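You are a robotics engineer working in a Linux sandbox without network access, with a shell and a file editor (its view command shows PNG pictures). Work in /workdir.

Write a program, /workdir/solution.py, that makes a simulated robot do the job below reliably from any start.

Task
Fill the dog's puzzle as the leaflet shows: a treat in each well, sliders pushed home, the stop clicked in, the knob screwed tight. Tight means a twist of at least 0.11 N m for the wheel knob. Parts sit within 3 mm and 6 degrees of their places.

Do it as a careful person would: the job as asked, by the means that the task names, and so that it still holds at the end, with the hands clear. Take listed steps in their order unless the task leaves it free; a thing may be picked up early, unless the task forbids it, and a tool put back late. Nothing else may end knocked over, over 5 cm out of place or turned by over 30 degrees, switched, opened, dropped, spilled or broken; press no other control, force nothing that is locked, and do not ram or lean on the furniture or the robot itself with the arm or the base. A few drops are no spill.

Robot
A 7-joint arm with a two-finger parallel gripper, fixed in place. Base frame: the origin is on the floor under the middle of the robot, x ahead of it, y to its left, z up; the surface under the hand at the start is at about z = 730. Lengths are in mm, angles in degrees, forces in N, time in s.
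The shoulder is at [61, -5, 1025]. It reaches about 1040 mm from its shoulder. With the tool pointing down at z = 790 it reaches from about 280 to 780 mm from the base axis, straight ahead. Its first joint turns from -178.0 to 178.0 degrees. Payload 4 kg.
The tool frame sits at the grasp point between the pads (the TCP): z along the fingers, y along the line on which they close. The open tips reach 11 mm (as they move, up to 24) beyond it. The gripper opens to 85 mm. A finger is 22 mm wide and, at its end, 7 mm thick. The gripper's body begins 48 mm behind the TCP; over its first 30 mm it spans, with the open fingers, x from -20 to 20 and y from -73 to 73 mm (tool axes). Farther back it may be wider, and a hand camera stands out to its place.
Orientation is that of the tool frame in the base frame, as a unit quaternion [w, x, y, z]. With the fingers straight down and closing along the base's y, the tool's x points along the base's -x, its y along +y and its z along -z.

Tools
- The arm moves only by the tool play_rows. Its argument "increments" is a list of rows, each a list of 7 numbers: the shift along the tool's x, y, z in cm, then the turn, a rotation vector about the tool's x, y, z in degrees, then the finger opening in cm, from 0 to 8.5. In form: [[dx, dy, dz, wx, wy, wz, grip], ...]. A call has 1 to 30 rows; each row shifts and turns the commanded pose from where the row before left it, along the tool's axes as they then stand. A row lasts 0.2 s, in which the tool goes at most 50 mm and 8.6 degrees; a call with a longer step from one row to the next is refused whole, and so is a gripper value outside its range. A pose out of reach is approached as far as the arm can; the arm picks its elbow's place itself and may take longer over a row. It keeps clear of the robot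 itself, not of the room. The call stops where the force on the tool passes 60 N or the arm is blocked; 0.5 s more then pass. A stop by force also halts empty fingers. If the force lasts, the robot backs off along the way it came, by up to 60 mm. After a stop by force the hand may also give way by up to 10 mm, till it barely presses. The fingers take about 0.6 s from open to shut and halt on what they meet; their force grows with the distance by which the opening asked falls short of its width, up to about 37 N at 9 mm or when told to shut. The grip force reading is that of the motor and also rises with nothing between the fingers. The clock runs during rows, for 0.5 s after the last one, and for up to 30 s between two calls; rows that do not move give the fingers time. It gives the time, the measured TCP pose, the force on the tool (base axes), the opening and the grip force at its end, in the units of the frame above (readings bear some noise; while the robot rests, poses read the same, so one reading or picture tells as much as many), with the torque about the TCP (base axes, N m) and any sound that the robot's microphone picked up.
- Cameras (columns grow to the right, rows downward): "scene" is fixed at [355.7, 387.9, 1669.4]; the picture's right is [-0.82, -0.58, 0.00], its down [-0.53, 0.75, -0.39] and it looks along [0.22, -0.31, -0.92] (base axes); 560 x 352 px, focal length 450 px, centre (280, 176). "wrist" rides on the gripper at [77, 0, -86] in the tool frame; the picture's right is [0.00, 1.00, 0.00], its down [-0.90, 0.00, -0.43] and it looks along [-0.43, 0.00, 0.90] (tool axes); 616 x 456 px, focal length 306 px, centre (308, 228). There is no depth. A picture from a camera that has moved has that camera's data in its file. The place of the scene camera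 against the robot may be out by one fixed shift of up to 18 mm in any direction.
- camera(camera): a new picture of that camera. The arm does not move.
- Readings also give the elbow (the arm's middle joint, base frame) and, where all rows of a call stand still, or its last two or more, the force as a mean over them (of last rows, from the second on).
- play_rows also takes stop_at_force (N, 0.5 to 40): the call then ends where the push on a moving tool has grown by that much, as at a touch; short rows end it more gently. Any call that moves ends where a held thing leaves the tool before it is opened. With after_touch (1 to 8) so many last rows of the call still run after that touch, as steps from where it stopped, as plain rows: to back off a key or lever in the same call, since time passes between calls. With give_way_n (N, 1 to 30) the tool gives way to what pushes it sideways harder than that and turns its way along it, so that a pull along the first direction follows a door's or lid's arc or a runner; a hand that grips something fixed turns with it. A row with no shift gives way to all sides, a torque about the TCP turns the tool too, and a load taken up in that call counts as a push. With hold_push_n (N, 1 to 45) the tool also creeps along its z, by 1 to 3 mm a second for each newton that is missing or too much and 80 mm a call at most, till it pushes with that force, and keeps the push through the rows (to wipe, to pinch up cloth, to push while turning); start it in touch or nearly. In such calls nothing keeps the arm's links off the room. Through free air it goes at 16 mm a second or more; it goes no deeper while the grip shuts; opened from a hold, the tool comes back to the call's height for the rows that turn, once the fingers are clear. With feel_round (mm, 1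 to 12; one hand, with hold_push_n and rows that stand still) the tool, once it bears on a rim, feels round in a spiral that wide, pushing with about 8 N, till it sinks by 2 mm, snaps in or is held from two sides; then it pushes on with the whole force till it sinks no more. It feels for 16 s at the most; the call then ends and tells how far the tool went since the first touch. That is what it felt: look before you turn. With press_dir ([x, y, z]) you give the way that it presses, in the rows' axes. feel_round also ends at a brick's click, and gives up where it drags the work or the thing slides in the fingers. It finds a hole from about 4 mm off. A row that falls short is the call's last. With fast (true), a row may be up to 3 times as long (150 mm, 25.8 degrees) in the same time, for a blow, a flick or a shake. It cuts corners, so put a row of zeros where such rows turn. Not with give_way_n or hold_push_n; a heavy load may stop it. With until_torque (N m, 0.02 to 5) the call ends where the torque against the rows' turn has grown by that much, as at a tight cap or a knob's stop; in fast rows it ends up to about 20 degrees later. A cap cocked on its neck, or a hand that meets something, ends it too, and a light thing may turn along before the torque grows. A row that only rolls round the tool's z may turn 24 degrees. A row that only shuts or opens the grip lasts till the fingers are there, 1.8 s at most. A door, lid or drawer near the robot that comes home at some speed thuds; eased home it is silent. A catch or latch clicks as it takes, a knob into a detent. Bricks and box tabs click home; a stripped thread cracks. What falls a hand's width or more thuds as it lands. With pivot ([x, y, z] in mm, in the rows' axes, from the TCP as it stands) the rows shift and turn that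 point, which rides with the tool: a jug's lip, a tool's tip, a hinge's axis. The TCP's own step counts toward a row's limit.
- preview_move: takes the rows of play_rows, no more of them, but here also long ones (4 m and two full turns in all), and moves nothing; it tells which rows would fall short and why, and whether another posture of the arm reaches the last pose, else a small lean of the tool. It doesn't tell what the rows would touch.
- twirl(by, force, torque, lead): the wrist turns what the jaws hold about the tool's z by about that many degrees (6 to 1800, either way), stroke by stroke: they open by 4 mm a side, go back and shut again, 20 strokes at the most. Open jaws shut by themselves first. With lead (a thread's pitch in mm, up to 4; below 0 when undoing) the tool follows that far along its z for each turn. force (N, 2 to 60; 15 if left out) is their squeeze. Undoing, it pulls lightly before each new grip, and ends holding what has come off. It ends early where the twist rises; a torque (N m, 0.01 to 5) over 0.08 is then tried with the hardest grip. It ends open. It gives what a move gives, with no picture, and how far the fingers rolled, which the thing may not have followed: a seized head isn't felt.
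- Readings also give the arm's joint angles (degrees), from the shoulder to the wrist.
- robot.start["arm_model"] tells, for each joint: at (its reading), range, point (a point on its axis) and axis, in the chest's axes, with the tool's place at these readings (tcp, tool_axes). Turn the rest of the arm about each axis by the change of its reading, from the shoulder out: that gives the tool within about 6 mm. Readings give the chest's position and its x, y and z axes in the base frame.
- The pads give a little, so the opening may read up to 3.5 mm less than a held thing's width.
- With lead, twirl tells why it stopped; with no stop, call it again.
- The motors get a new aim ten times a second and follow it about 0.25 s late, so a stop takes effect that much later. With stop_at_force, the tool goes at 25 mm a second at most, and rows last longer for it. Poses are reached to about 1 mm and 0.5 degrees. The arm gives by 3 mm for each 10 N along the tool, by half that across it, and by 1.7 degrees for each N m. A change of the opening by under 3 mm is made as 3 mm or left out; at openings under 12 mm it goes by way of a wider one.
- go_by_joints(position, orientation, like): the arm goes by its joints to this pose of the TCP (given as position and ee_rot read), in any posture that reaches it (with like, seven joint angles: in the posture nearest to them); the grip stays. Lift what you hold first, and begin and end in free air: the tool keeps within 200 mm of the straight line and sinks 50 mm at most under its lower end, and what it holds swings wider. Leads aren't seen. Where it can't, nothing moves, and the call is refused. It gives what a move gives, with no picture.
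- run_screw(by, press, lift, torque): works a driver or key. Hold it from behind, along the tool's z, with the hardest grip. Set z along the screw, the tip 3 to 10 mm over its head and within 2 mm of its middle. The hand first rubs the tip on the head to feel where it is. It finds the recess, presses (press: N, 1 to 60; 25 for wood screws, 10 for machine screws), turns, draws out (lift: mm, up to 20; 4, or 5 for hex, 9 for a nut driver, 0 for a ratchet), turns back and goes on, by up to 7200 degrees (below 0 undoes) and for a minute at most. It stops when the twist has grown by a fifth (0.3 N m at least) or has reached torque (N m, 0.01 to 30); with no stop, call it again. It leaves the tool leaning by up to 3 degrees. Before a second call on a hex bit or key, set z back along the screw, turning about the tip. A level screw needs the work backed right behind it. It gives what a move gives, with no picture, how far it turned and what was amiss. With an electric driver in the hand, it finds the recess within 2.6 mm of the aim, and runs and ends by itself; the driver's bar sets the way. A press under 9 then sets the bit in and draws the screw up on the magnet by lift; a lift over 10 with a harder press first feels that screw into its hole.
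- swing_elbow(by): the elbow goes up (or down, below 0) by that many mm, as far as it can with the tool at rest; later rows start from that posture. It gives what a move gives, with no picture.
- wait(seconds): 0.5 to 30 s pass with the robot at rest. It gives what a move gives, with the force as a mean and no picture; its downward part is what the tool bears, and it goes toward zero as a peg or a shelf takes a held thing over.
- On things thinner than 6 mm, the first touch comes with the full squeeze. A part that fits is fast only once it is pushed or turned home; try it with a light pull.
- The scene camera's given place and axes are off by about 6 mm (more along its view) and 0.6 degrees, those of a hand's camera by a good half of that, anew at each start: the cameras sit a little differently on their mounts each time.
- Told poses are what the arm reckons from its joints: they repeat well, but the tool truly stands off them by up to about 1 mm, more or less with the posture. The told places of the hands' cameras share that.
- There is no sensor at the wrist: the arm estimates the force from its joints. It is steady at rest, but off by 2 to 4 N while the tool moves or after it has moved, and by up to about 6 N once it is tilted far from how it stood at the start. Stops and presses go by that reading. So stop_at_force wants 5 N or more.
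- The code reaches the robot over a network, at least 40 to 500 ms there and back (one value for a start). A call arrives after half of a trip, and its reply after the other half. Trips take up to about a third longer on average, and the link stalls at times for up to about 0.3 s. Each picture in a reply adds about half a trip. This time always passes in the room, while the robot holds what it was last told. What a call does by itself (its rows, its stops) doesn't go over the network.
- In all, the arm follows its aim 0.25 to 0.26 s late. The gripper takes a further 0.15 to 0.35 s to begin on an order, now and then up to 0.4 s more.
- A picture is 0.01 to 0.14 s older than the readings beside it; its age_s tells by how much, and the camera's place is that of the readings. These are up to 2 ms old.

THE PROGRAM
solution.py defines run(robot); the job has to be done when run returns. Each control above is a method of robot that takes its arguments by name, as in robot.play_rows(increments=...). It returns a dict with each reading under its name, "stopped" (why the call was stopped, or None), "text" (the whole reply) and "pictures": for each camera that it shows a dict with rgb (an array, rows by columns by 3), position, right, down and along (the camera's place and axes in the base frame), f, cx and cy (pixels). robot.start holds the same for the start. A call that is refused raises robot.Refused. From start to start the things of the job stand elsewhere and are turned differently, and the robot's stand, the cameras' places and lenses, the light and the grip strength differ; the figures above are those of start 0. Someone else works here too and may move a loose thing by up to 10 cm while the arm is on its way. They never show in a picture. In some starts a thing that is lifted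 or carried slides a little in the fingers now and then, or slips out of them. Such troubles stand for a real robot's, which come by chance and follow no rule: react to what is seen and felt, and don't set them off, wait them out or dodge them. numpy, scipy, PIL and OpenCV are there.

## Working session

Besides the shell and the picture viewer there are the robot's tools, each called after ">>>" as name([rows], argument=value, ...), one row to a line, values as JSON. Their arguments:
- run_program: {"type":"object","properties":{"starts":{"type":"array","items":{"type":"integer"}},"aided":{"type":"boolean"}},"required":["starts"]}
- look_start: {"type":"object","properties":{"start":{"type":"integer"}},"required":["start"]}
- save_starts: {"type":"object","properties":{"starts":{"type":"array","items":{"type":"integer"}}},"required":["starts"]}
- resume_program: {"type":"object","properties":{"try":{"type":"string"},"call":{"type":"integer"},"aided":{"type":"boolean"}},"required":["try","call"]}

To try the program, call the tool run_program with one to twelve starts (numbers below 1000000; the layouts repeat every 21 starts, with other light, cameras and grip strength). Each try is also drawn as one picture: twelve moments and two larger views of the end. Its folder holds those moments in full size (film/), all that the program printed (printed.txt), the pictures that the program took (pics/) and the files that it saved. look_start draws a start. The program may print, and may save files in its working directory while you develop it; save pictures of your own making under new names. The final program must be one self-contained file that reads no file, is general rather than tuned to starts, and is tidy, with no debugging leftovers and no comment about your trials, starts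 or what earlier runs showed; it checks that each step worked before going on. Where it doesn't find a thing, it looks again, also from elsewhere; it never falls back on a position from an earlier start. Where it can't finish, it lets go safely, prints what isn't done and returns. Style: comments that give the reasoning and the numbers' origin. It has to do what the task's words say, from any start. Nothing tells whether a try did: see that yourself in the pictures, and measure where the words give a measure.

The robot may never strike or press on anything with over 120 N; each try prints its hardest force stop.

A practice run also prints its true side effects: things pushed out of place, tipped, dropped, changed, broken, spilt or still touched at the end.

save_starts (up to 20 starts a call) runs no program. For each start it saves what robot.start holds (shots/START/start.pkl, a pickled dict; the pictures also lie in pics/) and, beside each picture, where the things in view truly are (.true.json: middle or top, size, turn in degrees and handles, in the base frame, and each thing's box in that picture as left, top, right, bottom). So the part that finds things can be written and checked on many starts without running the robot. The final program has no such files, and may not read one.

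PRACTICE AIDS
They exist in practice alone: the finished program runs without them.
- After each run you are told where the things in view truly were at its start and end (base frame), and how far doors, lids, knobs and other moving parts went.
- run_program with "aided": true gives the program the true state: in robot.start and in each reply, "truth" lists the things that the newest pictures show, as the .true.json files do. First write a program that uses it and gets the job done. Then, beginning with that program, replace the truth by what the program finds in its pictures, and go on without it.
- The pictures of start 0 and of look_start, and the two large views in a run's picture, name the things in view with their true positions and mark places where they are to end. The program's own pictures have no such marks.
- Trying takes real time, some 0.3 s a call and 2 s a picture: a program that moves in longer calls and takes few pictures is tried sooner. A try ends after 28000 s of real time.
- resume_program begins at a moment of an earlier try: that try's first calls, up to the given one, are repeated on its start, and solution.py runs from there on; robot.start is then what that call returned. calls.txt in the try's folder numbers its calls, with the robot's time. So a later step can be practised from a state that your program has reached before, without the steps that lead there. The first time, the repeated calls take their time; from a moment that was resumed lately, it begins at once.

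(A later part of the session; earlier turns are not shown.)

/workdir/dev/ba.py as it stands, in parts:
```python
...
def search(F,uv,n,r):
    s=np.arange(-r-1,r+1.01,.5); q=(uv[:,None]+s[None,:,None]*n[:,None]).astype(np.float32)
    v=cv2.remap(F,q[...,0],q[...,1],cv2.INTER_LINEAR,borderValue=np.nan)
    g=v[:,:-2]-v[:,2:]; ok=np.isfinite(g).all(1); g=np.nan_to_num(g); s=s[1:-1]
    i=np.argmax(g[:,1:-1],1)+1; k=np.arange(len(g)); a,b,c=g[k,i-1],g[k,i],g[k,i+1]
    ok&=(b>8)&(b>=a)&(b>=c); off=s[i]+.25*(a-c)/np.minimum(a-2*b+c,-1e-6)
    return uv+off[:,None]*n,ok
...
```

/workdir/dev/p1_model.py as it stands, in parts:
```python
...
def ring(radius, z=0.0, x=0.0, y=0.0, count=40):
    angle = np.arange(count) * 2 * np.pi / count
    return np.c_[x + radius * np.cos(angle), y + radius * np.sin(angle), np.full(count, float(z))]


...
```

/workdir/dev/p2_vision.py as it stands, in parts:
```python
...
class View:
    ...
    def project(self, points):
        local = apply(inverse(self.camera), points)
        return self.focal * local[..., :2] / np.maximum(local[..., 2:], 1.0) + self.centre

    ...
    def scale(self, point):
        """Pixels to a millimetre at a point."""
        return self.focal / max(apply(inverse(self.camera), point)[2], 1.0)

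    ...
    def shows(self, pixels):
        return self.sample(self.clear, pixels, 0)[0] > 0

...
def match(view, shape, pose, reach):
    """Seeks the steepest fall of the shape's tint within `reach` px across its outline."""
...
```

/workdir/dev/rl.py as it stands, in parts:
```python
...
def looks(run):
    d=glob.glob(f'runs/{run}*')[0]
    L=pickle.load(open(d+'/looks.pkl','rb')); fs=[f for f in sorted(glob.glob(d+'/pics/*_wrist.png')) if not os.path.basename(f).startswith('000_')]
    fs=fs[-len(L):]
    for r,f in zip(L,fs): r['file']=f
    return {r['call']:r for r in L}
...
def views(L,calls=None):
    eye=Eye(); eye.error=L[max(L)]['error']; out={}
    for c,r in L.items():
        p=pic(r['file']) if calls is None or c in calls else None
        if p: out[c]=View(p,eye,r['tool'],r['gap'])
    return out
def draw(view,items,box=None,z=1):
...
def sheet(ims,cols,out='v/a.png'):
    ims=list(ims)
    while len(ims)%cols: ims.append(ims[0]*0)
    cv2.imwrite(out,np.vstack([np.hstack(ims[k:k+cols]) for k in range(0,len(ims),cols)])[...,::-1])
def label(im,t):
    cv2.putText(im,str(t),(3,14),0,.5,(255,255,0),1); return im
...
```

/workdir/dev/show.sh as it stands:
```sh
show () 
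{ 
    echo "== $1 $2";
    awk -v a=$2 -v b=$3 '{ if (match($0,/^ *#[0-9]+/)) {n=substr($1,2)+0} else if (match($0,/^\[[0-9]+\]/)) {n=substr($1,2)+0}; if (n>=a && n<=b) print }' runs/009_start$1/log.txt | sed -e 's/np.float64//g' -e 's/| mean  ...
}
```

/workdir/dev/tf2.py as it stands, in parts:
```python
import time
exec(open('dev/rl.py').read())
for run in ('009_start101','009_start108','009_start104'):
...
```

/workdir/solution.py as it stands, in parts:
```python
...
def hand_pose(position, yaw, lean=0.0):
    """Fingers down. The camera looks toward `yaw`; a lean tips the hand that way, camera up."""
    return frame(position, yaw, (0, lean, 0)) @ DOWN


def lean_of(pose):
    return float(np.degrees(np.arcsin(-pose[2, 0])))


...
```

>>> run_program(starts=[101,102,103,104,107,111,112,113], aided=true)

```text
start 101: the program ran to its end; ended at 788 s after 401 calls; force stops 0; side effects: puzzle stop on the floor; picture: runs/010_start101/film.png
truly, at the start (base frame, mm): dog puzzle board middle [609.0, 84.0, 760.0], turned -95.0 degrees; round dog treat middle [562.0, 371.0, 736.0], turned -27.0 degrees; round dog treat middle [509.0, 310.0, 736.0], turned 63.0 degrees; round dog treat middle [440.0, 42.0, 736.0], turned 16.0 degrees; round dog treat middle [747.0, 202.0, 736.0], turned -141.0 degrees; round dog treat middle [490.0, 356.0, 736.0], turned -62.0 degrees; window wheel middle [688.0, 311.0, 741.0], turned -47.0 degrees; slider middle [457.0, 176.0, 744.0], turned 180.0 degrees; slider middle [691.0, -107.0, 744.0], turned 63.0 degrees; cover peg middle [606.0, -116.0, 753.0], turned -34.0 degrees; wheel knob middle [476.0, -96.0, 739.0], turned -25.0 degrees; track stop middle [498.0, -173.0, 744.0], turned -99.0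 degrees
truly, at the end (base frame, mm): dog puzzle board middle [609.0, 84.0, 760.0], turned -95.0 degrees; round dog treat middle [562.0, 371.0, 736.0], turned -27.0 degrees; round dog treat middle [509.0, 310.0, 736.0], turned 63.0 degrees; round dog treat middle [439.0, 64.0, 736.0], turned 6.0 degrees; round dog treat middle [747.0, 202.0, 736.0], turned -141.0 degrees; round dog treat middle [490.0, 356.0, 736.0], turned -62.0 degrees; window wheel middle [673.0, 275.0, 741.0], turned -4.0 degrees; slider middle [450.0, 174.0, 743.0], turned -113.0 degrees; slider middle [691.0, -107.0, 744.0], turned 63.0 degrees; cover peg middle [579.0, -66.0, 748.0], turned 10.0 degrees; wheel knob middle [494.0, 95.0, 739.0], turned 73.0 degrees; track stop middle [210.0, 285.0, 17.0], turned -103.0 degrees
Looking again: the hand can't get at the fallen cover peg
Looking again: the hand can't get at the fallen cover peg
Looking again: the hand can't get at the fallen cover peg
Looking again: the hand can't get at the fallen cover peg
Looking again: the hand can't get at the fallen cover peg
Looking again: the hand can't get at the fallen cover peg
Looking again: the hand can't get at the fallen cover peg
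Looking again: the hand can't get at the fallen cover peg
Looking again: the wheel had fallen over

start 102: the program ran to its end; ended at 466 s after 238 calls; force stops 0; side effects: none; picture: runs/010_start102/film.png
truly, at the start (base frame, mm): dog puzzle board middle [735.0, 87.0, 760.0], turned -90.0 degrees; round dog treat middle [613.0, 345.0, 736.0], turned -131.0 degrees; round dog treat middle [606.0, 124.0, 736.0], turned 147.0 degrees; round dog treat middle [565.0, 370.0, 736.0], turned 133.0 degrees; round dog treat middle [493.0, 319.0, 736.0], turned -180.0 degrees; round dog treat middle [598.0, 175.0, 736.0], turned -75.0 degrees; window wheel middle [795.0, 325.0, 741.0], turned 81.0 degrees; slider middle [528.0, 93.0, 744.0], turned 83.0 degrees; slider middle [669.0, -97.0, 744.0], turned -131.0 degrees; cover peg middle [599.0, -8.0, 753.0], turned 15.0 degrees; wheel knob middle [551.0, 257.0, 739.0], turned -3.0 degrees; track stop middle [563.0, -217.0, 744.0], turned -175.0 degrees
truly, at the end (base frame, mm): dog puzzle board middle [735.0, 87.0, 760.0], turned -90.0 degrees; round dog treat middle [613.0, 345.0, 736.0], turned -131.0 degrees; round dog treat middle [534.0, 49.0, 736.0], turned -5.0 degrees; round dog treat middle [565.0, 370.0, 736.0], turned 133.0 degrees; round dog treat middle [493.0, 319.0, 736.0], turned -180.0 degrees; round dog treat middle [598.0, 175.0, 736.0], turned -75.0 degrees; window wheel middle [769.0, 271.0, 741.0], turned 41.0 degrees; slider middle [525.0, 93.0, 744.0], turned 80.0 degrees; slider middle [528.0, -146.0, 743.0], turned -72.0 degrees; cover peg middle [540.0, -13.0, 753.0], turned 7.0 degrees; wheel knob middle [708.0, 185.0, 769.0], turned -78.0 degrees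; track stop middle [581.0, -105.0, 744.0], turned 61.0 degrees
Looking again: the cover peg had fallen over
Looking again: the stop had fallen over

start 103: the program ran to its end; ended at 521 s after 248 calls; force stops 0; side effects: puzzle peg on the floor; picture: runs/010_start103/film.png
truly, at the start (base frame, mm): dog puzzle board middle [663.0, 119.0, 760.0], turned -90.0 degrees; round dog treat middle [489.0, 10.0, 736.0], turned -167.0 degrees; round dog treat middle [519.0, 321.0, 736.0], turned -138.0 degrees; round dog treat middle [786.0, 119.0, 736.0], turned 63.0 degrees; round dog treat middle [479.0, 380.0, 736.0], turned 113.0 degrees; round dog treat middle [502.0, 56.0, 736.0], turned 106.0 degrees; window wheel middle [661.0, 363.0, 741.0], turned -32.0 degrees; slider middle [697.0, -78.0, 744.0], turned -16.0 degrees; slider middle [524.0, 196.0, 744.0], turned 167.0 degrees; cover peg middle [540.0, -163.0, 753.0], turned 139.0 degrees; wheel knob middle [478.0, 509.0, 739.0], turned 33.0 degrees; track stop middle [519.0, -70.0, 744.0], turned -96.0 degrees
truly, at the end (base frame, mm): dog puzzle board middle [663.0, 119.0, 760.0], turned -90.0 degrees; round dog treat middle [493.0, 5.0, 736.0], turned -163.0 degrees; round dog treat middle [519.0, 321.0, 736.0], turned -138.0 degrees; round dog treat middle [689.0, 22.0, 748.0], turned -64.0 degrees; round dog treat middle [479.0, 380.0, 736.0], turned 113.0 degrees; round dog treat middle [503.0, 57.0, 736.0], turned 107.0 degrees; window wheel middle [666.0, 301.0, 741.0], turned 6.0 degrees; slider middle [697.0, -78.0, 744.0], turned -16.0 degrees; slider middle [468.0, 265.0, 743.0], turned -100.0 degrees; wheel knob middle [673.0, 368.0, 739.0], turned 154.0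 degrees; track stop middle [459.0, 27.0, 744.0], turned -50.0 degrees; tall valve middle [695.0, 547.0, 791.0], turned -120.0 degrees; capacitor middle [695.0, 478.0, 777.0], turned -70.0 degrees; small valve middle [631.0, 487.0, 767.0], turned -90.0 degrees; small valve middle [631.0, 543.0, 767.0], turned -90.0 degrees; output valve middle [695.0, 616.0, 782.0], turned -45.0 degrees
Looking again: the fingers met something on the way down to the wheel
Looking again: the fingers met something on the way down to the wheel

start 104: the program ran to its end; ended at 615 s after 309 calls; force stops 0; side effects: none; picture: runs/010_start104/film.png
truly, at the start (base frame, mm): dog puzzle board middle [671.0, 152.0, 760.0], turned -88.0 degrees; round dog treat middle [452.0, 347.0, 736.0], turned -123.0 degrees; round dog treat middle [739.0, 331.0, 736.0], turned -3.0 degrees; round dog treat middle [505.0, 332.0, 736.0], turned -119.0 degrees; round dog treat middle [466.0, 38.0, 736.0], turned -23.0 degrees; round dog treat middle [545.0, 179.0, 736.0], turned 125.0 degrees; window wheel middle [607.0, 385.0, 741.0], turned 101.0 degrees; slider middle [493.0, 268.0, 744.0], turned 154.0 degrees; slider middle [641.0, -70.0, 744.0], turned 11.0 degrees; cover peg middle [515.0, -110.0, 753.0], turned -143.0 degrees; wheel knob middle [540.0, 96.0, 739.0], turned 89.0 degrees; track stop middle [758.0, -98.0, 744.0], turned 55.0 degrees
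truly, at the end (base frame, mm): dog puzzle board middle [671.0, 152.0, 760.0], turned -88.0 degrees; round dog treat middle [452.0, 347.0, 736.0], turned -123.0 degrees; round dog treat middle [739.0, 331.0, 736.0], turned -3.0 degrees; round dog treat middle [505.0, 332.0, 736.0], turned -119.0 degrees; round dog treat middle [465.0, 36.0, 736.0], turned -23.0 degrees; round dog treat middle [650.0, 49.0, 766.0], turned -151.0 degrees; window wheel middle [634.0, 350.0, 741.0], turned 33.0 degrees; slider middle [493.0, 268.0, 744.0], turned 154.0 degrees; slider middle [472.0, 70.0, 744.0], turned 60.0 degrees; cover peg middle [711.0, -84.0, 753.0], turned 103.0 degrees; wheel knob middle [611.0, 219.0, 769.0], turned 5.0 degrees; track stop middle [594.0, -20.0, 747.0], turned 150.0 degrees
Looking again: the wheel had fallen over
Looking again: the hand can't get at the fallen treat
Looking again: the hand can't get at the fallen treat
Looking again: the hand can't get at the fallen treat

start 107: the program ran to its end; ended at 498 s after 252 calls; force stops 0; side effects: none; picture: runs/010_start107/film.png
truly, at the start (base frame, mm): dog puzzle board middle [722.0, 118.0, 760.0], turned -99.0 degrees; round dog treat middle [540.0, 367.0, 736.0], turned 22.0 degrees; round dog treat middle [510.0, 476.0, 736.0], turned -165.0 degrees; round dog treat middle [518.0, 163.0, 736.0], turned 180.0 degrees; round dog treat middle [486.0, 309.0, 736.0], turned 155.0 degrees; round dog treat middle [492.0, 232.0, 736.0], turned 161.0 degrees; window wheel middle [700.0, 363.0, 741.0], turned 159.0 degrees; slider middle [774.0, -89.0, 744.0], turned 149.0 degrees; slider middle [563.0, 20.0, 744.0], turned 155.0 degrees; cover peg middle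 [562.0, 107.0, 753.0], turned 93.0 degrees; wheel knob middle [570.0, 179.0, 739.0], turned 33.0 degrees; track stop middle [489.0, -69.0, 744.0], turned -84.0 degrees; small valve middle [575.0, 487.0, 767.0], turned -90.0 degrees; pilot bulb middle [573.0, 545.0, 753.0], turned -90.0 degrees; small valve middle [631.0, 487.0, 767.0], turned -90.0 degrees
truly, at the end (base frame, mm): dog puzzle board middle [722.0, 118.0, 760.0], turned -99.0 degrees; round dog treat middle [540.0, 367.0, 736.0], turned 22.0 degrees; round dog treat middle [510.0, 476.0, 736.0], turned -165.0 degrees; round dog treat middle [606.0, 127.0, 736.0], turned -120.0 degrees; round dog treat middle [486.0, 309.0, 736.0], turned 155.0 degrees; round dog treat middle [460.0, 288.0, 736.0], turned 115.0 degrees; window wheel middle [715.0, 308.0, 741.0], turned 163.0 degrees; slider middle [774.0, -89.0, 744.0], turned 149.0 degrees; slider middle [690.0, 88.0, 779.0], turned 87.0 degrees; cover peg middle [484.0, 78.0, 753.0], turned 46.0 degrees; wheel knob middle [678.0, 177.0, 769.0], turned -104.0 degrees; track stop middle [485.0, 263.0, 744.0], turned -118.0 degrees
Looking again: the cover peg had fallen over
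Looking again: the fingers did not close on the stop
Looking again: stopped in row 4: the held thing left the tool; the commanded pose is now the measured one

start 111: the program ran to its end; ended at 428 s after 207 calls; force stops 0; side effects: none; picture: runs/010_start111/film.png
truly, at the start (base frame, mm): dog puzzle board middle [718.0, 151.0, 760.0], turned -99.0 degrees; round dog treat middle [513.0, 464.0, 736.0], turned -176.0 degrees; round dog treat middle [537.0, 177.0, 736.0], turned 146.0 degrees; round dog treat middle [468.0, 399.0, 736.0], turned -38.0 degrees; round dog treat middle [512.0, 224.0, 736.0], turned 24.0 degrees; round dog treat middle [571.0, 120.0, 736.0], turned -58.0 degrees; window wheel middle [653.0, 422.0, 741.0], turned 10.0 degrees; slider middle [776.0, -51.0, 744.0], turned 22.0 degrees; slider middle [546.0, 59.0, 744.0], turned -69.0 degrees; cover peg middle [589.0, -68.0, 753.0], turned -116.0 degrees; wheel knob middle [471.0, 300.0, 739.0], turned 25.0 degrees; track stop middle [729.0, -120.0, 744.0], turned -31.0 degrees
truly, at the end (base frame, mm): dog puzzle board middle [718.0, 151.0, 760.0], turned -99.0 degrees; round dog treat middle [513.0, 464.0, 736.0], turned -176.0 degrees; round dog treat middle [537.0, 177.0, 736.0], turned 146.0 degrees; round dog treat middle [468.0, 399.0, 736.0], turned -38.0 degrees; round dog treat middle [512.0, 224.0, 736.0], turned 24.0 degrees; round dog treat middle [646.0, 81.0, 766.0], turned 69.0 degrees; window wheel middle [659.0, 399.0, 741.0], turned -15.0 degrees; slider middle [776.0, -51.0, 744.0], turned 22.0 degrees; slider middle [676.0, 127.0, 780.0], turned -65.0 degrees; cover peg middle [672.0, -79.0, 753.0], turned -31.0 degrees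; wheel knob middle [478.0, 276.0, 745.0], turned 176.0 degrees; track stop middle [657.0, -30.0, 744.0], turned -114.0 degrees
Looking again: the cover peg had fallen over

start 112: the program ran to its end; ended at 1360 s after 689 calls; force stops 0; side effects: none; picture: runs/010_start112/film.png
truly, at the start (base frame, mm): dog puzzle board middle [527.0, 202.0, 760.0], turned -99.0 degrees; round dog treat middle [424.0, 385.0, 736.0], turned -102.0 degrees; round dog treat middle [476.0, 387.0, 736.0], turned 29.0 degrees; round dog treat middle [404.0, 523.0, 736.0], turned 157.0 degrees; round dog treat middle [685.0, 348.0, 736.0], turned 116.0 degrees; round dog treat middle [380.0, 300.0, 736.0], turned 115.0 degrees; window wheel middle [597.0, 449.0, 741.0], turned -27.0 degrees; slider middle [708.0, 87.0, 744.0], turned -167.0 degrees; slider middle [696.0, 3.0, 744.0], turned -99.0 degrees; cover peg middle [503.0, 18.0, 753.0], turned 150.0 degrees; wheel knob middle [376.0, 213.0, 739.0], turned 124.0 degrees; track stop middle [379.0, 43.0, 744.0], turned 128.0 degrees; small valve middle [475.0, 587.0, 767.0], turned -90.0 degrees
truly, at the end (base frame, mm): dog puzzle board middle [527.0, 202.0, 760.0], turned -99.0 degrees; round dog treat middle [424.0, 385.0, 736.0], turned -102.0 degrees; round dog treat middle [476.0, 387.0, 736.0], turned 29.0 degrees; round dog treat middle [404.0, 523.0, 736.0], turned 157.0 degrees; round dog treat middle [685.0, 348.0, 736.0], turned 116.0 degrees; round dog treat middle [403.0, 258.0, 736.0], turned -88.0 degrees; window wheel middle [598.0, 446.0, 741.0], turned -123.0 degrees; slider middle [752.0, 200.0, 743.0], turned 169.0 degrees; slider middle [696.0, 3.0, 744.0], turned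 -99.0 degrees; cover peg middle [532.0, -37.0, 748.0], turned 30.0 degrees; wheel knob middle [426.0, 276.0, 745.0], turned 59.0 degrees; track stop middle [442.0, -80.0, 744.0], turned 123.0 degrees; puzzle leaflet middle [868.0, 203.0, 863.0], turned -91.0 degrees
Looking again: the fingers did not close on the treat
Looking again: the fingers did not close on the treat
Looking again: the fingers did not close on the treat
Looking again: the treat had fallen over
Looking again: the fingers did not close on the treat
Looking again: the fingers did not close on the cover peg
Looking again: the fingers did not close on the cover peg
Looking again: the fingers did not close on the cover peg
Looking again: the fingers did not close on the cover peg
Looking again: the fingers did not close on the cover peg
Looking again: the fingers did not close on the cover peg
Looking again: the fingers did not close on the cover peg
Looking again: the fingers did not close on the cover peg

start 113: the program ran to its end; ended at 435 s after 231 calls; force stops 0; side effects: puzzle treat on the floor; picture: runs/010_start113/film.png
truly, at the start (base frame, mm): dog puzzle board middle [625.0, 65.0, 760.0], turned -90.0 degrees; round dog treat middle [441.0, 113.0, 736.0], turned -161.0 degrees; round dog treat middle [452.0, 171.0, 736.0], turned -81.0 degrees; round dog treat middle [426.0, 264.0, 736.0], turned 40.0 degrees; round dog treat middle [504.0, 120.0, 736.0], turned -13.0 degrees; round dog treat middle [743.0, 184.0, 736.0], turned 13.0 degrees; window wheel middle [646.0, 316.0, 741.0], turned -174.0 degrees; slider middle [470.0, -132.0, 744.0], turned -137.0 degrees; slider middle [488.0, 23.0, 744.0], turned -62.0 degrees; cover peg middle [546.0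, -153.0, 753.0], turned 138.0 degrees; wheel knob middle [514.0, 328.0, 739.0], turned 12.0 degrees; track stop middle [417.0, -22.0, 744.0], turned -27.0 degrees; puzzle leaflet middle [896.0, -42.0, 863.0], turned -96.0 degrees
truly, at the end (base frame, mm): dog puzzle board middle [625.0, 65.0, 760.0], turned -90.0 degrees; round dog treat middle [441.0, 113.0, 736.0], turned -161.0 degrees; round dog treat middle [452.0, 171.0, 736.0], turned -81.0 degrees; round dog treat middle [483.0, 90.0, 736.0], turned 1.0 degrees; round dog treat middle [743.0, 184.0, 736.0], turned 13.0 degrees; window wheel middle [646.0, 318.0, 741.0], turned -74.0 degrees; slider middle [470.0, -132.0, 744.0], turned -137.0 degrees; slider middle [521.0, 28.0, 744.0], turned 7.0 degrees; cover peg middle [562.0, -110.0, 753.0], turned 89.0 degrees; wheel knob middle [112.0, 157.0, 55.0], turned 114.0 degrees; track stop middle [391.0, -94.0, 744.0], turned -25.0 degrees; puzzle leaflet middle [896.0, -42.0, 863.0], turned -96.0 degrees
Looking again: the treat had fallen over
```

```bash
cd /workdir; cat > dev/ts.py <<'E'
import re,sys
exec(open('dev/rl.py').read())
N={'treat':'round dog treat','slider':'slider','stop':'track stop','cover peg':'cover peg','wheel':'window wheel','knob':'wheel knob'}
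for d in sorted(glob.glob(f'runs/{sys.argv[1]}*')):
    L=looks(os.path.basename(d)); print('==',d[-3:]); kind=None; last=None
    for line in open(d+'/log.txt'):
        m=re.match(r'\[(\d+)\] +(DROP|stray|stand up|TROUBLE|RESULT)(.*)',line)
        if not m: continue
        c,w,rest=int(m[1]),m[2],m[3].strip()
        if w=='DROP':
            kind=rest.split(' (')[0]; xy=np.array(re.search(r'\(([-\d.]+),([-\d.]+)',rest).groups(),float)
            ts={tuple(t['centre']):t for k in L if c<k<c+22 for t in L[k]['truth'] if t['name']==N[kind]}
            before={tuple(t['centre']) for k in L if k<c for t in L[k]['truth']}
            ts=[t for k,t in ts.items() if k not in before]
            print(f" [{c}] DROP {kind} {xy.round()} {rest.split('lean')[1].split('J')[0]}->",[(t['centre'],t['tilt']) for t in ts[:1]])
        else:
            out=w+' '+rest[:95]
            if w=='RESULT' and rest.endswith('0'): continue
            key=re.sub(r'[-\d.]+','',out)
            seen=locals().setdefault('cnt',{}); cnt[(d,kind,key)]=cnt.get((d,kind,key),0)+1
            if cnt[(d,kind,key)]<=2: print(f"     [{c}] {out}")
E
python3 dev/ts.py 010
```

```text
== 101
 [35] DROP stop [ 498. -177.]  62 -> [([210.0, 285.0, 17.0], 114)]
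     [50] RESULT stop missing 1
 [59] DROP slider [472. 160.]  -70 -> [([450.0, 174.0, 743.0], 121)]
 [84] DROP cover peg [ 534. -139.]  -4 -> [([579.0, -66.0, 748.0], 99)]
     [108] stray (578.8,-67.7,721.0 y-0.0) 3.3 (579.1,-88.8,752.7 y56.0) tilt 101 0.72
     [108] TROUBLE the hand can't get at the fallen cover peg
     [132] stray (579.0,-64.2,721.0 y-0.0) 3.3 (579.2,-88.7,753.4 y94.5) tilt 101 0.69
     [132] TROUBLE the hand can't get at the fallen cover peg
 [301] DROP knob [462.  85.]  -6 -> [([494.0, 95.0, 739.0], 0)]
 [327] DROP treat [449.  38.]  -55 -> [([439.0, 64.0, 736.0], 0)]
 [353] DROP wheel [618. 156.]  -15 -> [([676.0, 238.0, 759.0], 21)]
     [377] stray (674.3,230.4,745.0 y-0.0) 4.5 (675.7,233.3,749.7 y-18.4) tilt 21 1.0
     [377] stand up (676.5,243.5,785.3 y85.4) lean -10 to -11 width 33
     [386] TROUBLE the wheel had fallen over
== 102
 [33] DROP knob [688. 180.]  -40 -> [([708.0, 185.0, 769.0], 0)]
 [58] DROP slider [632. -48.]  -42 -> [([528.0, -146.0, 743.0], 121)]
 [82] DROP cover peg [645.  -8.]  0 -> [([535.0, -12.0, 748.0], 99)]
     [106] stray (538.1,-13.3,727.0 y-0.0) 4.5 (557.9,-12.1,752.4 y-9.3) tilt 100 0.86
     [106] stand up (508.7,-14.0,759.0 y-177.8) lean -40 to -20 width 30
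     [115] TROUBLE the cover peg had fallen over
 [140] DROP treat [634.  98.]  -13 -> [([534.0, 49.0, 736.0], 0)]
 [165] DROP stop [593. -70.]  -2 -> [([605.0, -97.0, 747.0], 114)]
     [189] stray (607.0,-100.6,733.0 y-0.0) 3.6 (611.2,-108.9,751.8 y145.1) tilt 114 1.0
     [189] stand up (596.4,-83.6,758.4 y-59.6) lean 20 to 50 width 25
     [199] TROUBLE the stop had fallen over
 [223] DROP wheel [741. 171.]  -15 -> [([769.0, 271.0, 741.0], 0)]
== 103
 [34] DROP stop [494.  47.]  4 -> [([459.0, 27.0, 744.0], 0)]
 [60] DROP knob [636. 235.]  -40 -> [([668.0, 294.0, 739.0], 180)]
 [84] DROP wheel [664. 231.]  0 -> [([664.0, 286.0, 758.0], 20)]
     [108] stray (663.3,278.1,739.0 y-0.0) 4.3 (664.0,283.5,753.3 y-172.1) tilt 160 0.95
     [108] stand up (664.0,286.4,742.1 y-89.0) lean -30 to -20 width 107.49364732350023
     [112] TROUBLE the fingers met something on the way down to the wheel
     [136] stray (663.1,285.7,739.0 y-0.0) 4.3 (664.4,291.9,751.9 y-172.3) tilt 162 0.94
     [136] stand up (664.3,296.1,741.6 y-88.6) lean -40 to -20 width 107.45028482667499
     [139] TROUBLE the fingers met something on the way down to the wheel
 [164] DROP slider [560. 152.]  48 -> [([468.0, 265.0, 743.0], 121)]
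 [189] DROP treat [697.  25.]  -40 -> [([689.0, 22.0, 748.0], 90)]
 [224] DROP cover peg [604. -23.]  -20 -> [([-890.0, -534.0, 18.0], 99)]
     [248] stray (693.9,478.1,793.0 y-0.0) 1.9 (696.7,477.9,771.8 y30.2) tilt 2 0.72
== 104
 [33] DROP wheel [635. 308.]  0 -> [([636.0, 319.0, 758.0], 19)]
     [57] stray (634.6,311.8,745.0 y-0.0) 4.4 (636.3,315.8,747.3 y35.1) tilt 19 0.98
     [57] stand up (635.6,325.3,782.9 y-85.7) lean 10 to 9 width 33
     [66] TROUBLE the wheel had fallen over
 [90] DROP knob [633. 184.]  13 -> [([611.0, 219.0, 769.0], 0)]
 [115] DROP stop [ 718. -168.]  -30 -> [([594.0, -20.0, 747.0], 114)]
 [139] DROP cover peg [657.  12.]  -55 -> [([711.0, -84.0, 753.0], 0)]
 [164] DROP slider [617.  69.]  20 -> [([472.0, 70.0, 744.0], 0)]
     [197] stray (463.8,32.9,733.0 y-0.0) 3.4 (462.9,37.8,732.0 y35.9) tilt 27 1.0
     [197] TROUBLE the hand can't get at the fallen treat
     [228] stray (463.9,33.0,733.0 y-0.0) 3.5 (461.3,34.5,732.6 y19.7) tilt 44 1.0
     [228] TROUBLE the hand can't get at the fallen treat
 [294] DROP treat [656.  92.]  9 -> [([650.0, 49.0, 766.0], 180)]
== 107
 [34] DROP cover peg [574.  99.]  40 -> [([492.0, 58.0, 748.0], 99)]
     [60] stray (494.2,57.6,727.0 y-0.0) 3.8 (512.2,67.3,752.7 y-89.6) tilt 100 0.88
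     [60] stand up (473.1,48.8,762.4 y25.4) lean 20 to 50 width 30
     [70] TROUBLE the cover peg had fallen over
 [94] DROP treat [623.  92.]  -70 -> [([606.0, 127.0, 736.0], 180)]
     [117] TROUBLE the fingers did not close on the stop
 [142] DROP stop [ 509. -106.]  54 -> [([485.0, 263.0, 744.0], 0)]
     [165] TROUBLE stopped in row 4: the held thing left the tool; the commanded pose is now the measured one
 [189] DROP wheel [728. 196.]  0 -> [([715.0, 308.0, 741.0], 0)]
 [213] DROP slider [654.  82.]  -40 -> [([690.0, 88.0, 779.0], 18)]
 [237] DROP knob [644. 180.]  -40 -> [([678.0, 177.0, 769.0], 0)]
== 111
 [34] DROP knob [585. 263.]  -70 -> [([478.0, 276.0, 745.0], 86)]
 [61] DROP treat [618.  86.]  -39 -> [([646.0, 81.0, 766.0], 0)]
 [85] DROP wheel [660. 399.]  -1 -> [([659.0, 399.0, 741.0], 0)]
 [111] DROP stop [683. -79.]  3 -> [([657.0, -30.0, 744.0], 0)]
 [135] DROP slider [635. 106.]  -40 -> [([676.0, 127.0, 780.0], 15)]
 [159] DROP cover peg [600. -60.]  -40 -> [([690.0, -90.0, 748.0], 99)]
     [183] stray (693.9,-91.8,727.0 y-0.0) 1.9 (668.4,-83.1,752.0 y-58.4) tilt 99 0.78
     [183] stand up (706.1,-95.5,763.5 y161.7) lean 10 to 50 width 30
     [192] TROUBLE the cover peg had fallen over
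== 112
 [33] DROP wheel [594. 440.]  -15 -> [([598.0, 446.0, 741.0], 0)]
 [58] DROP knob [394. 219.]  -55 -> [([426.0, 276.0, 745.0], 86)]
 [83] DROP stop [418.  95.]  -70 -> [([442.0, -80.0, 744.0], 0)]
 [108] DROP treat [392. 287.]  -40 -> [([403.0, 258.0, 736.0], 0)]
     [143] stray (786.0,133.1,769.0 y-0.0) 2.9 (787.1,132.0,767.4 y-166.0) tilt 80 0.72
     [143] stand up (758.7,133.7,781.5 y176.4) lean -50 to -20 width 21
     [148] TROUBLE the fingers did not close on the treat
     [181] stray (785.2,133.9,769.0 y-0.0) 4.6 (788.4,135.8,758.8 y-97.7) tilt 79 0.61
     [181] stand up (760.2,137.2,773.3 y177.3) lean -50 to -20 width 21
     [186] TROUBLE the fingers did not close on the treat
     [280] TROUBLE the treat had fallen over
     [376] RESULT treat missing 1
 [413] DROP slider [625. 112.]  -34 -> [([752.0, 200.0, 743.0], 121)]
     [437] stray (807.9,78.2,763.0 y-0.0) 2.0 (802.9,85.1,763.1 y39.7) tilt 41 0.31
     [446] stray (829.2,53.4,739.0 y-0.0) 1.9 (817.1,52.3,783.0 y-17.8) tilt 115 0.34
     [455] RESULT slider missing 1
 [465] DROP cover peg [509.  33.]  0 -> [([532.0, -37.0, 748.0], 99)]
     [489] stray (531.2,-35.1,721.0 y-0.0) 3.8 (525.9,-16.1,753.5 y-57.3) tilt 102 0.91
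     [489] stand up (539.0,-56.9,762.1 y-72.2) lean -20 to -20 width 30
     [493] TROUBLE the fingers did not close on the cover peg
     [517] stray (531.6,-34.8,721.0 y-0.0) 3.8 (526.1,-16.1,754.0 y-73.3) tilt 103 0.89
     [517] stand up (539.1,-56.9,762.4 y-72.2) lean -20 to -20 width 30
     [521] TROUBLE the fingers did not close on the cover peg
== 113
 [33] DROP knob [541. 275.]  30 -> []
     [48] RESULT knob missing 1
 [57] DROP slider [509.  26.]  0 -> []
 [81] DROP stop [535.  17.]  -55 -> []
 [106] DROP cover peg [587. -98.]  33 -> []
 [139] DROP treat [564.  58.]  0 -> []
     [174] stray (563.6,69.4,769.0 y-0.0) 3.4 (563.0,75.3,770.6 y-86.9) tilt 88 0.97
     [174] stand up (563.6,65.2,788.3 y93.4) lean -20 to 50 width 21
     [183] TROUBLE the treat had fallen over
     [207] RESULT treat missing 1
 [216] DROP wheel [645. 308.]  0 -> []
```

```bash
cd /workdir; python3 - <<'E'
exec(open('solution.py').read())
print(lean_of(hand_pose((0,0,0),30,20)), hand_pose((0,0,0),0,20).round(2))
E
source dev/show.sh; sed -i 's#runs/009_start#runs/${R:-009}_start#' dev/show.sh; source dev/show.sh; R=010; show 112 489 494 170; show 113 174 184 170; show 107 158 166 200
```

```text
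-19.999999999999996 [[-0.94  0.   -0.34  0.  ]
 [ 0.    1.    0.    0.  ]
 [ 0.34  0.   -0.94  0.  ]
 [ 0.    0.    0.    1.  ]]
== 112 489
    #489 R2440 picture
[489]   stray (531.2,-35.1,721.0 y-0.0) 3.8 (525.9,-16.1,753.5 y-57.3) tilt 102 0.91
[489]   stand up (539.0,-56.9,762.1 y-72.2) lean -20 to -20 width 30
    #490 R2451 t994.4 [529.8, -34.5, 890.3] y-126.8 l0.2 F[0.5, 0.7, 0.0] Tz0.0 w85.2 0.0 J-118,175  
    #491 R2455 t995.8 [528.9, -33.6, 890.4] y-126.3 l0.2 F[0.5, 0.4, -0.1] Tz0.06 w46.0 0.1 J-118,176  out of reach, approached as far as the arm can: row 1 (row 1: joint
    #492 R2458 t996.8 [527.4, -34.0, 889.2] y-126.3 l0.2 F[0.2, 0.5, 0.1] Tz0.06 w46.0 0.1 J-118,175  out of reach, approached as far as the arm can: row 1 (row 1: joint 
    #493 R2461 t998.4 [527.5, -33.9, 889.2] y-126.3 l0.2 F[0.3, 0.5, 0.2] Tz0.04 w20.0 0.0 J-118,175  
[493] TROUBLE the fingers did not close on the cover peg
[493] STEP cover peg ()
    #494 R2466 t1000.5 [527.5, -33.9, 889.2] y-126.3 l0.2 F[0.5, 0.4, 0.1] Tz0.02 w30.0 0.1 J-118,175  
== 113 174
    #174 R1137 picture
[174]   stray (563.6,69.4,769.0 y-0.0) 3.4 (563.0,75.3,770.6 y-86.9) tilt 88 0.97
[174]   stand up (563.6,65.2,788.3 y93.4) lean -20 to 50 width 21
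    #175 R1147 t328.2 [563.2, 69.5, 889.8] y90.0 l0.3 F[1.4, -0.2, 1.5] Tz-0.04 w85.1 0.1 J32,-79  
    #176 R1156 t330.6 [563.3, 78.7, 825.6] y93.1 l-20.2 F[1.7, -0.1, 1.4] Tz-0.04 w36.8 0.0 J41,-92  
    #177 R1165 t332.9 [564.2, 65.9, 789.9] y93.7 l-19.9 F[1.4, 1.0, 5.9] Tz-0.08 w36.8 0.3 J40,-90  
    #178 R1183 t335.7 [565.6, 66.3, 791.2] y94.1 l-20.1 F[3.0, 1.4, 7.2] Tz-0.06 w20.3 13.7 J40,-90  
    #179 R1195 t337.5 [564.4, 64.4, 813.8] y93.9 l-20.2 F[2.0, -1.0, 0.6] Tz-0.22 w20.3 13.0 J41,-90  
    #180 R1228 t342.8 [485.5, 86.0, 780.3] y119.9 l-49.7 F[3.0, -1.2, 1.8] Tz-0.08 w20.3 12.9 J57,-97  
    #181 R1242 t345.3 [486.0, 85.1, 761.7] y119.7 l-50.0 F[3.1, -1.9, 2.0] Tz-0.1 w20.3 13.1 J56,-98 TOUCH 
    #182 R1249 t346.9 [485.4, 85.9, 761.6] y119.7 l-49.9 F[3.7, -1.0, 0.4] Tz-0.22 w36.0 0.0 J56,-98  
    #183 R1256 t348.6 [485.3, 85.6, 837.0] y119.7 l-49.9 F[3.5, -1.4, 1.2] Tz-0.26 w36.0 0.1 J62,-94  
[183] TROUBLE the treat had fallen over
[183] STEP treat ()
    #184 R1262 t350.3 [485.8, 85.1, 837.2] y119.7 l-49.9 F[2.9, -1.4, 1.3] Tz-0.19 w46.1 0.1 J62,-94  
== 107 158
    #158 R762 t313.4 [579.3, -132.0, 1040.2] y89.7 l0.2 F[-0.5, -0.4, 1.8] Tz0.0 w84.8 0.0 J60,-52  
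    #159 R774 t318.4 [697.3, 362.1, 839.5] y-150.8 l-4.1 F[-0.5, 0.0, -0.2] Tz0.03 w48.7 0.1 J29,6  
    #160 R776 picture
[160]   seen (699.7,363.0,730.0 y159.2) 1.0 d[ 0.3 -0.2  0. ] r[0.  0.  0.2]
    #161 R779 t319.8 [698.4, 361.6, 784.6] y-150.8 l-4.0 F[0.5, 0.1, 1.7] Tz0.13 w48.7 0.2 J31,8  
    #162 R782 t321.2 [698.1, 362.2, 766.3] y-150.9 l-4.0 F[0.5, -0.4, 1.1] Tz0.16 w48.7 0.1 J31,8  
    #163 R787 t322.6 [698.0, 362.2, 766.3] y-150.8 l-4.0 F[0.4, -0.2, 1.2] Tz0.17 w31.5 26.3 J31,8  
    #164 R788 picture
    #165 R794 t324.5 [698.0, 362.5, 831.1] y-150.9 l-4.0 F[0.9, 1.6, 0.5] Tz0.08 w22.9 0.0 J31,6 stopped in row 4: the held thing left the tool; the commanded pose is now the measured one 
[165] TROUBLE stopped in row 4: the held thing left the tool; the commanded pose is now the measured one
[165] STEP wheel ()
    #166 R798 t326.1 [698.0, 362.5, 831.2] y-150.9 l-4.0 F[0.9, 1.6, 0.4] Tz0.06 w32.8 0.0 J31,6  
```

```bash
cd /workdir; python3 - <<'E'
exec(open('dev/rl.py').read())
ims=[]
for run,cs in (('010_start112',(483,486,489)),('010_start101',(102,105,108)),('010_start113',(168,171,174))):
    L=looks(run)
    for c in cs:
        c=min(L,key=lambda k:abs(k-c)); im=cv2.imread(L[c]['file'])[...,::-1].copy()
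        ims.append(label(im[90:370,130:490].copy(),f'{run[-3:]} {c}'))
sheet(ims,3)
E
```

```text
(no output)
```

View /workdir/v/a.png

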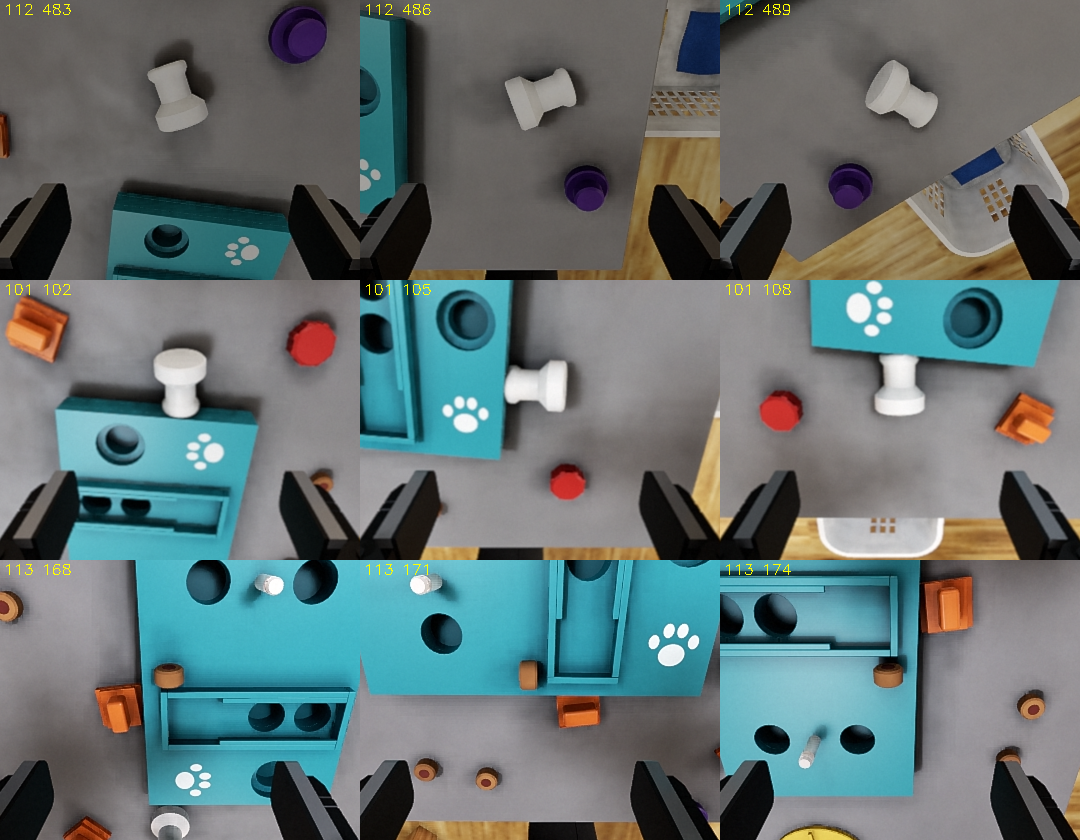

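```bash
cd /workdir; python3 - <<'E'
exec(open('dev/rl.py').read())
def best(run,pos,after,n=2):
    L=looks(run); V=views(L,[c for c in L if c>after]); out=[]
    for c,v in V.items():
        u=v.project(np.array(pos,float))
        if v.shows(v.project(ring(20,pos[2],*pos[:2]))).all(): out.append((-v.scale(np.array(pos,float)),c,u,v))
    out.sort(key=lambda o:o[0])
    return [label(draw(v,[],(u[0],u[1],80,80),3),f'{run[-3:]} {c}') for _,c,u,v in out[:n]]
ims=best('010_start103',(673,368,739),140,3)+best('010_start103',(668,294,739),60,1)+best('010_start111',(478,276,745),34)+best('010_start104',(594,-20,747),115)+best('010_start101',(450,174,743),59)+best('010_start107',(690,88,779),213)+best('010_start104',(465,36,736),165)+best('010_start112',(403,258,736),108)+best('010_start104',(611,219,769),90)+best('010_start101',(494,95,739),301)
sheet(ims,5)
E
```

```text
(no output)
```

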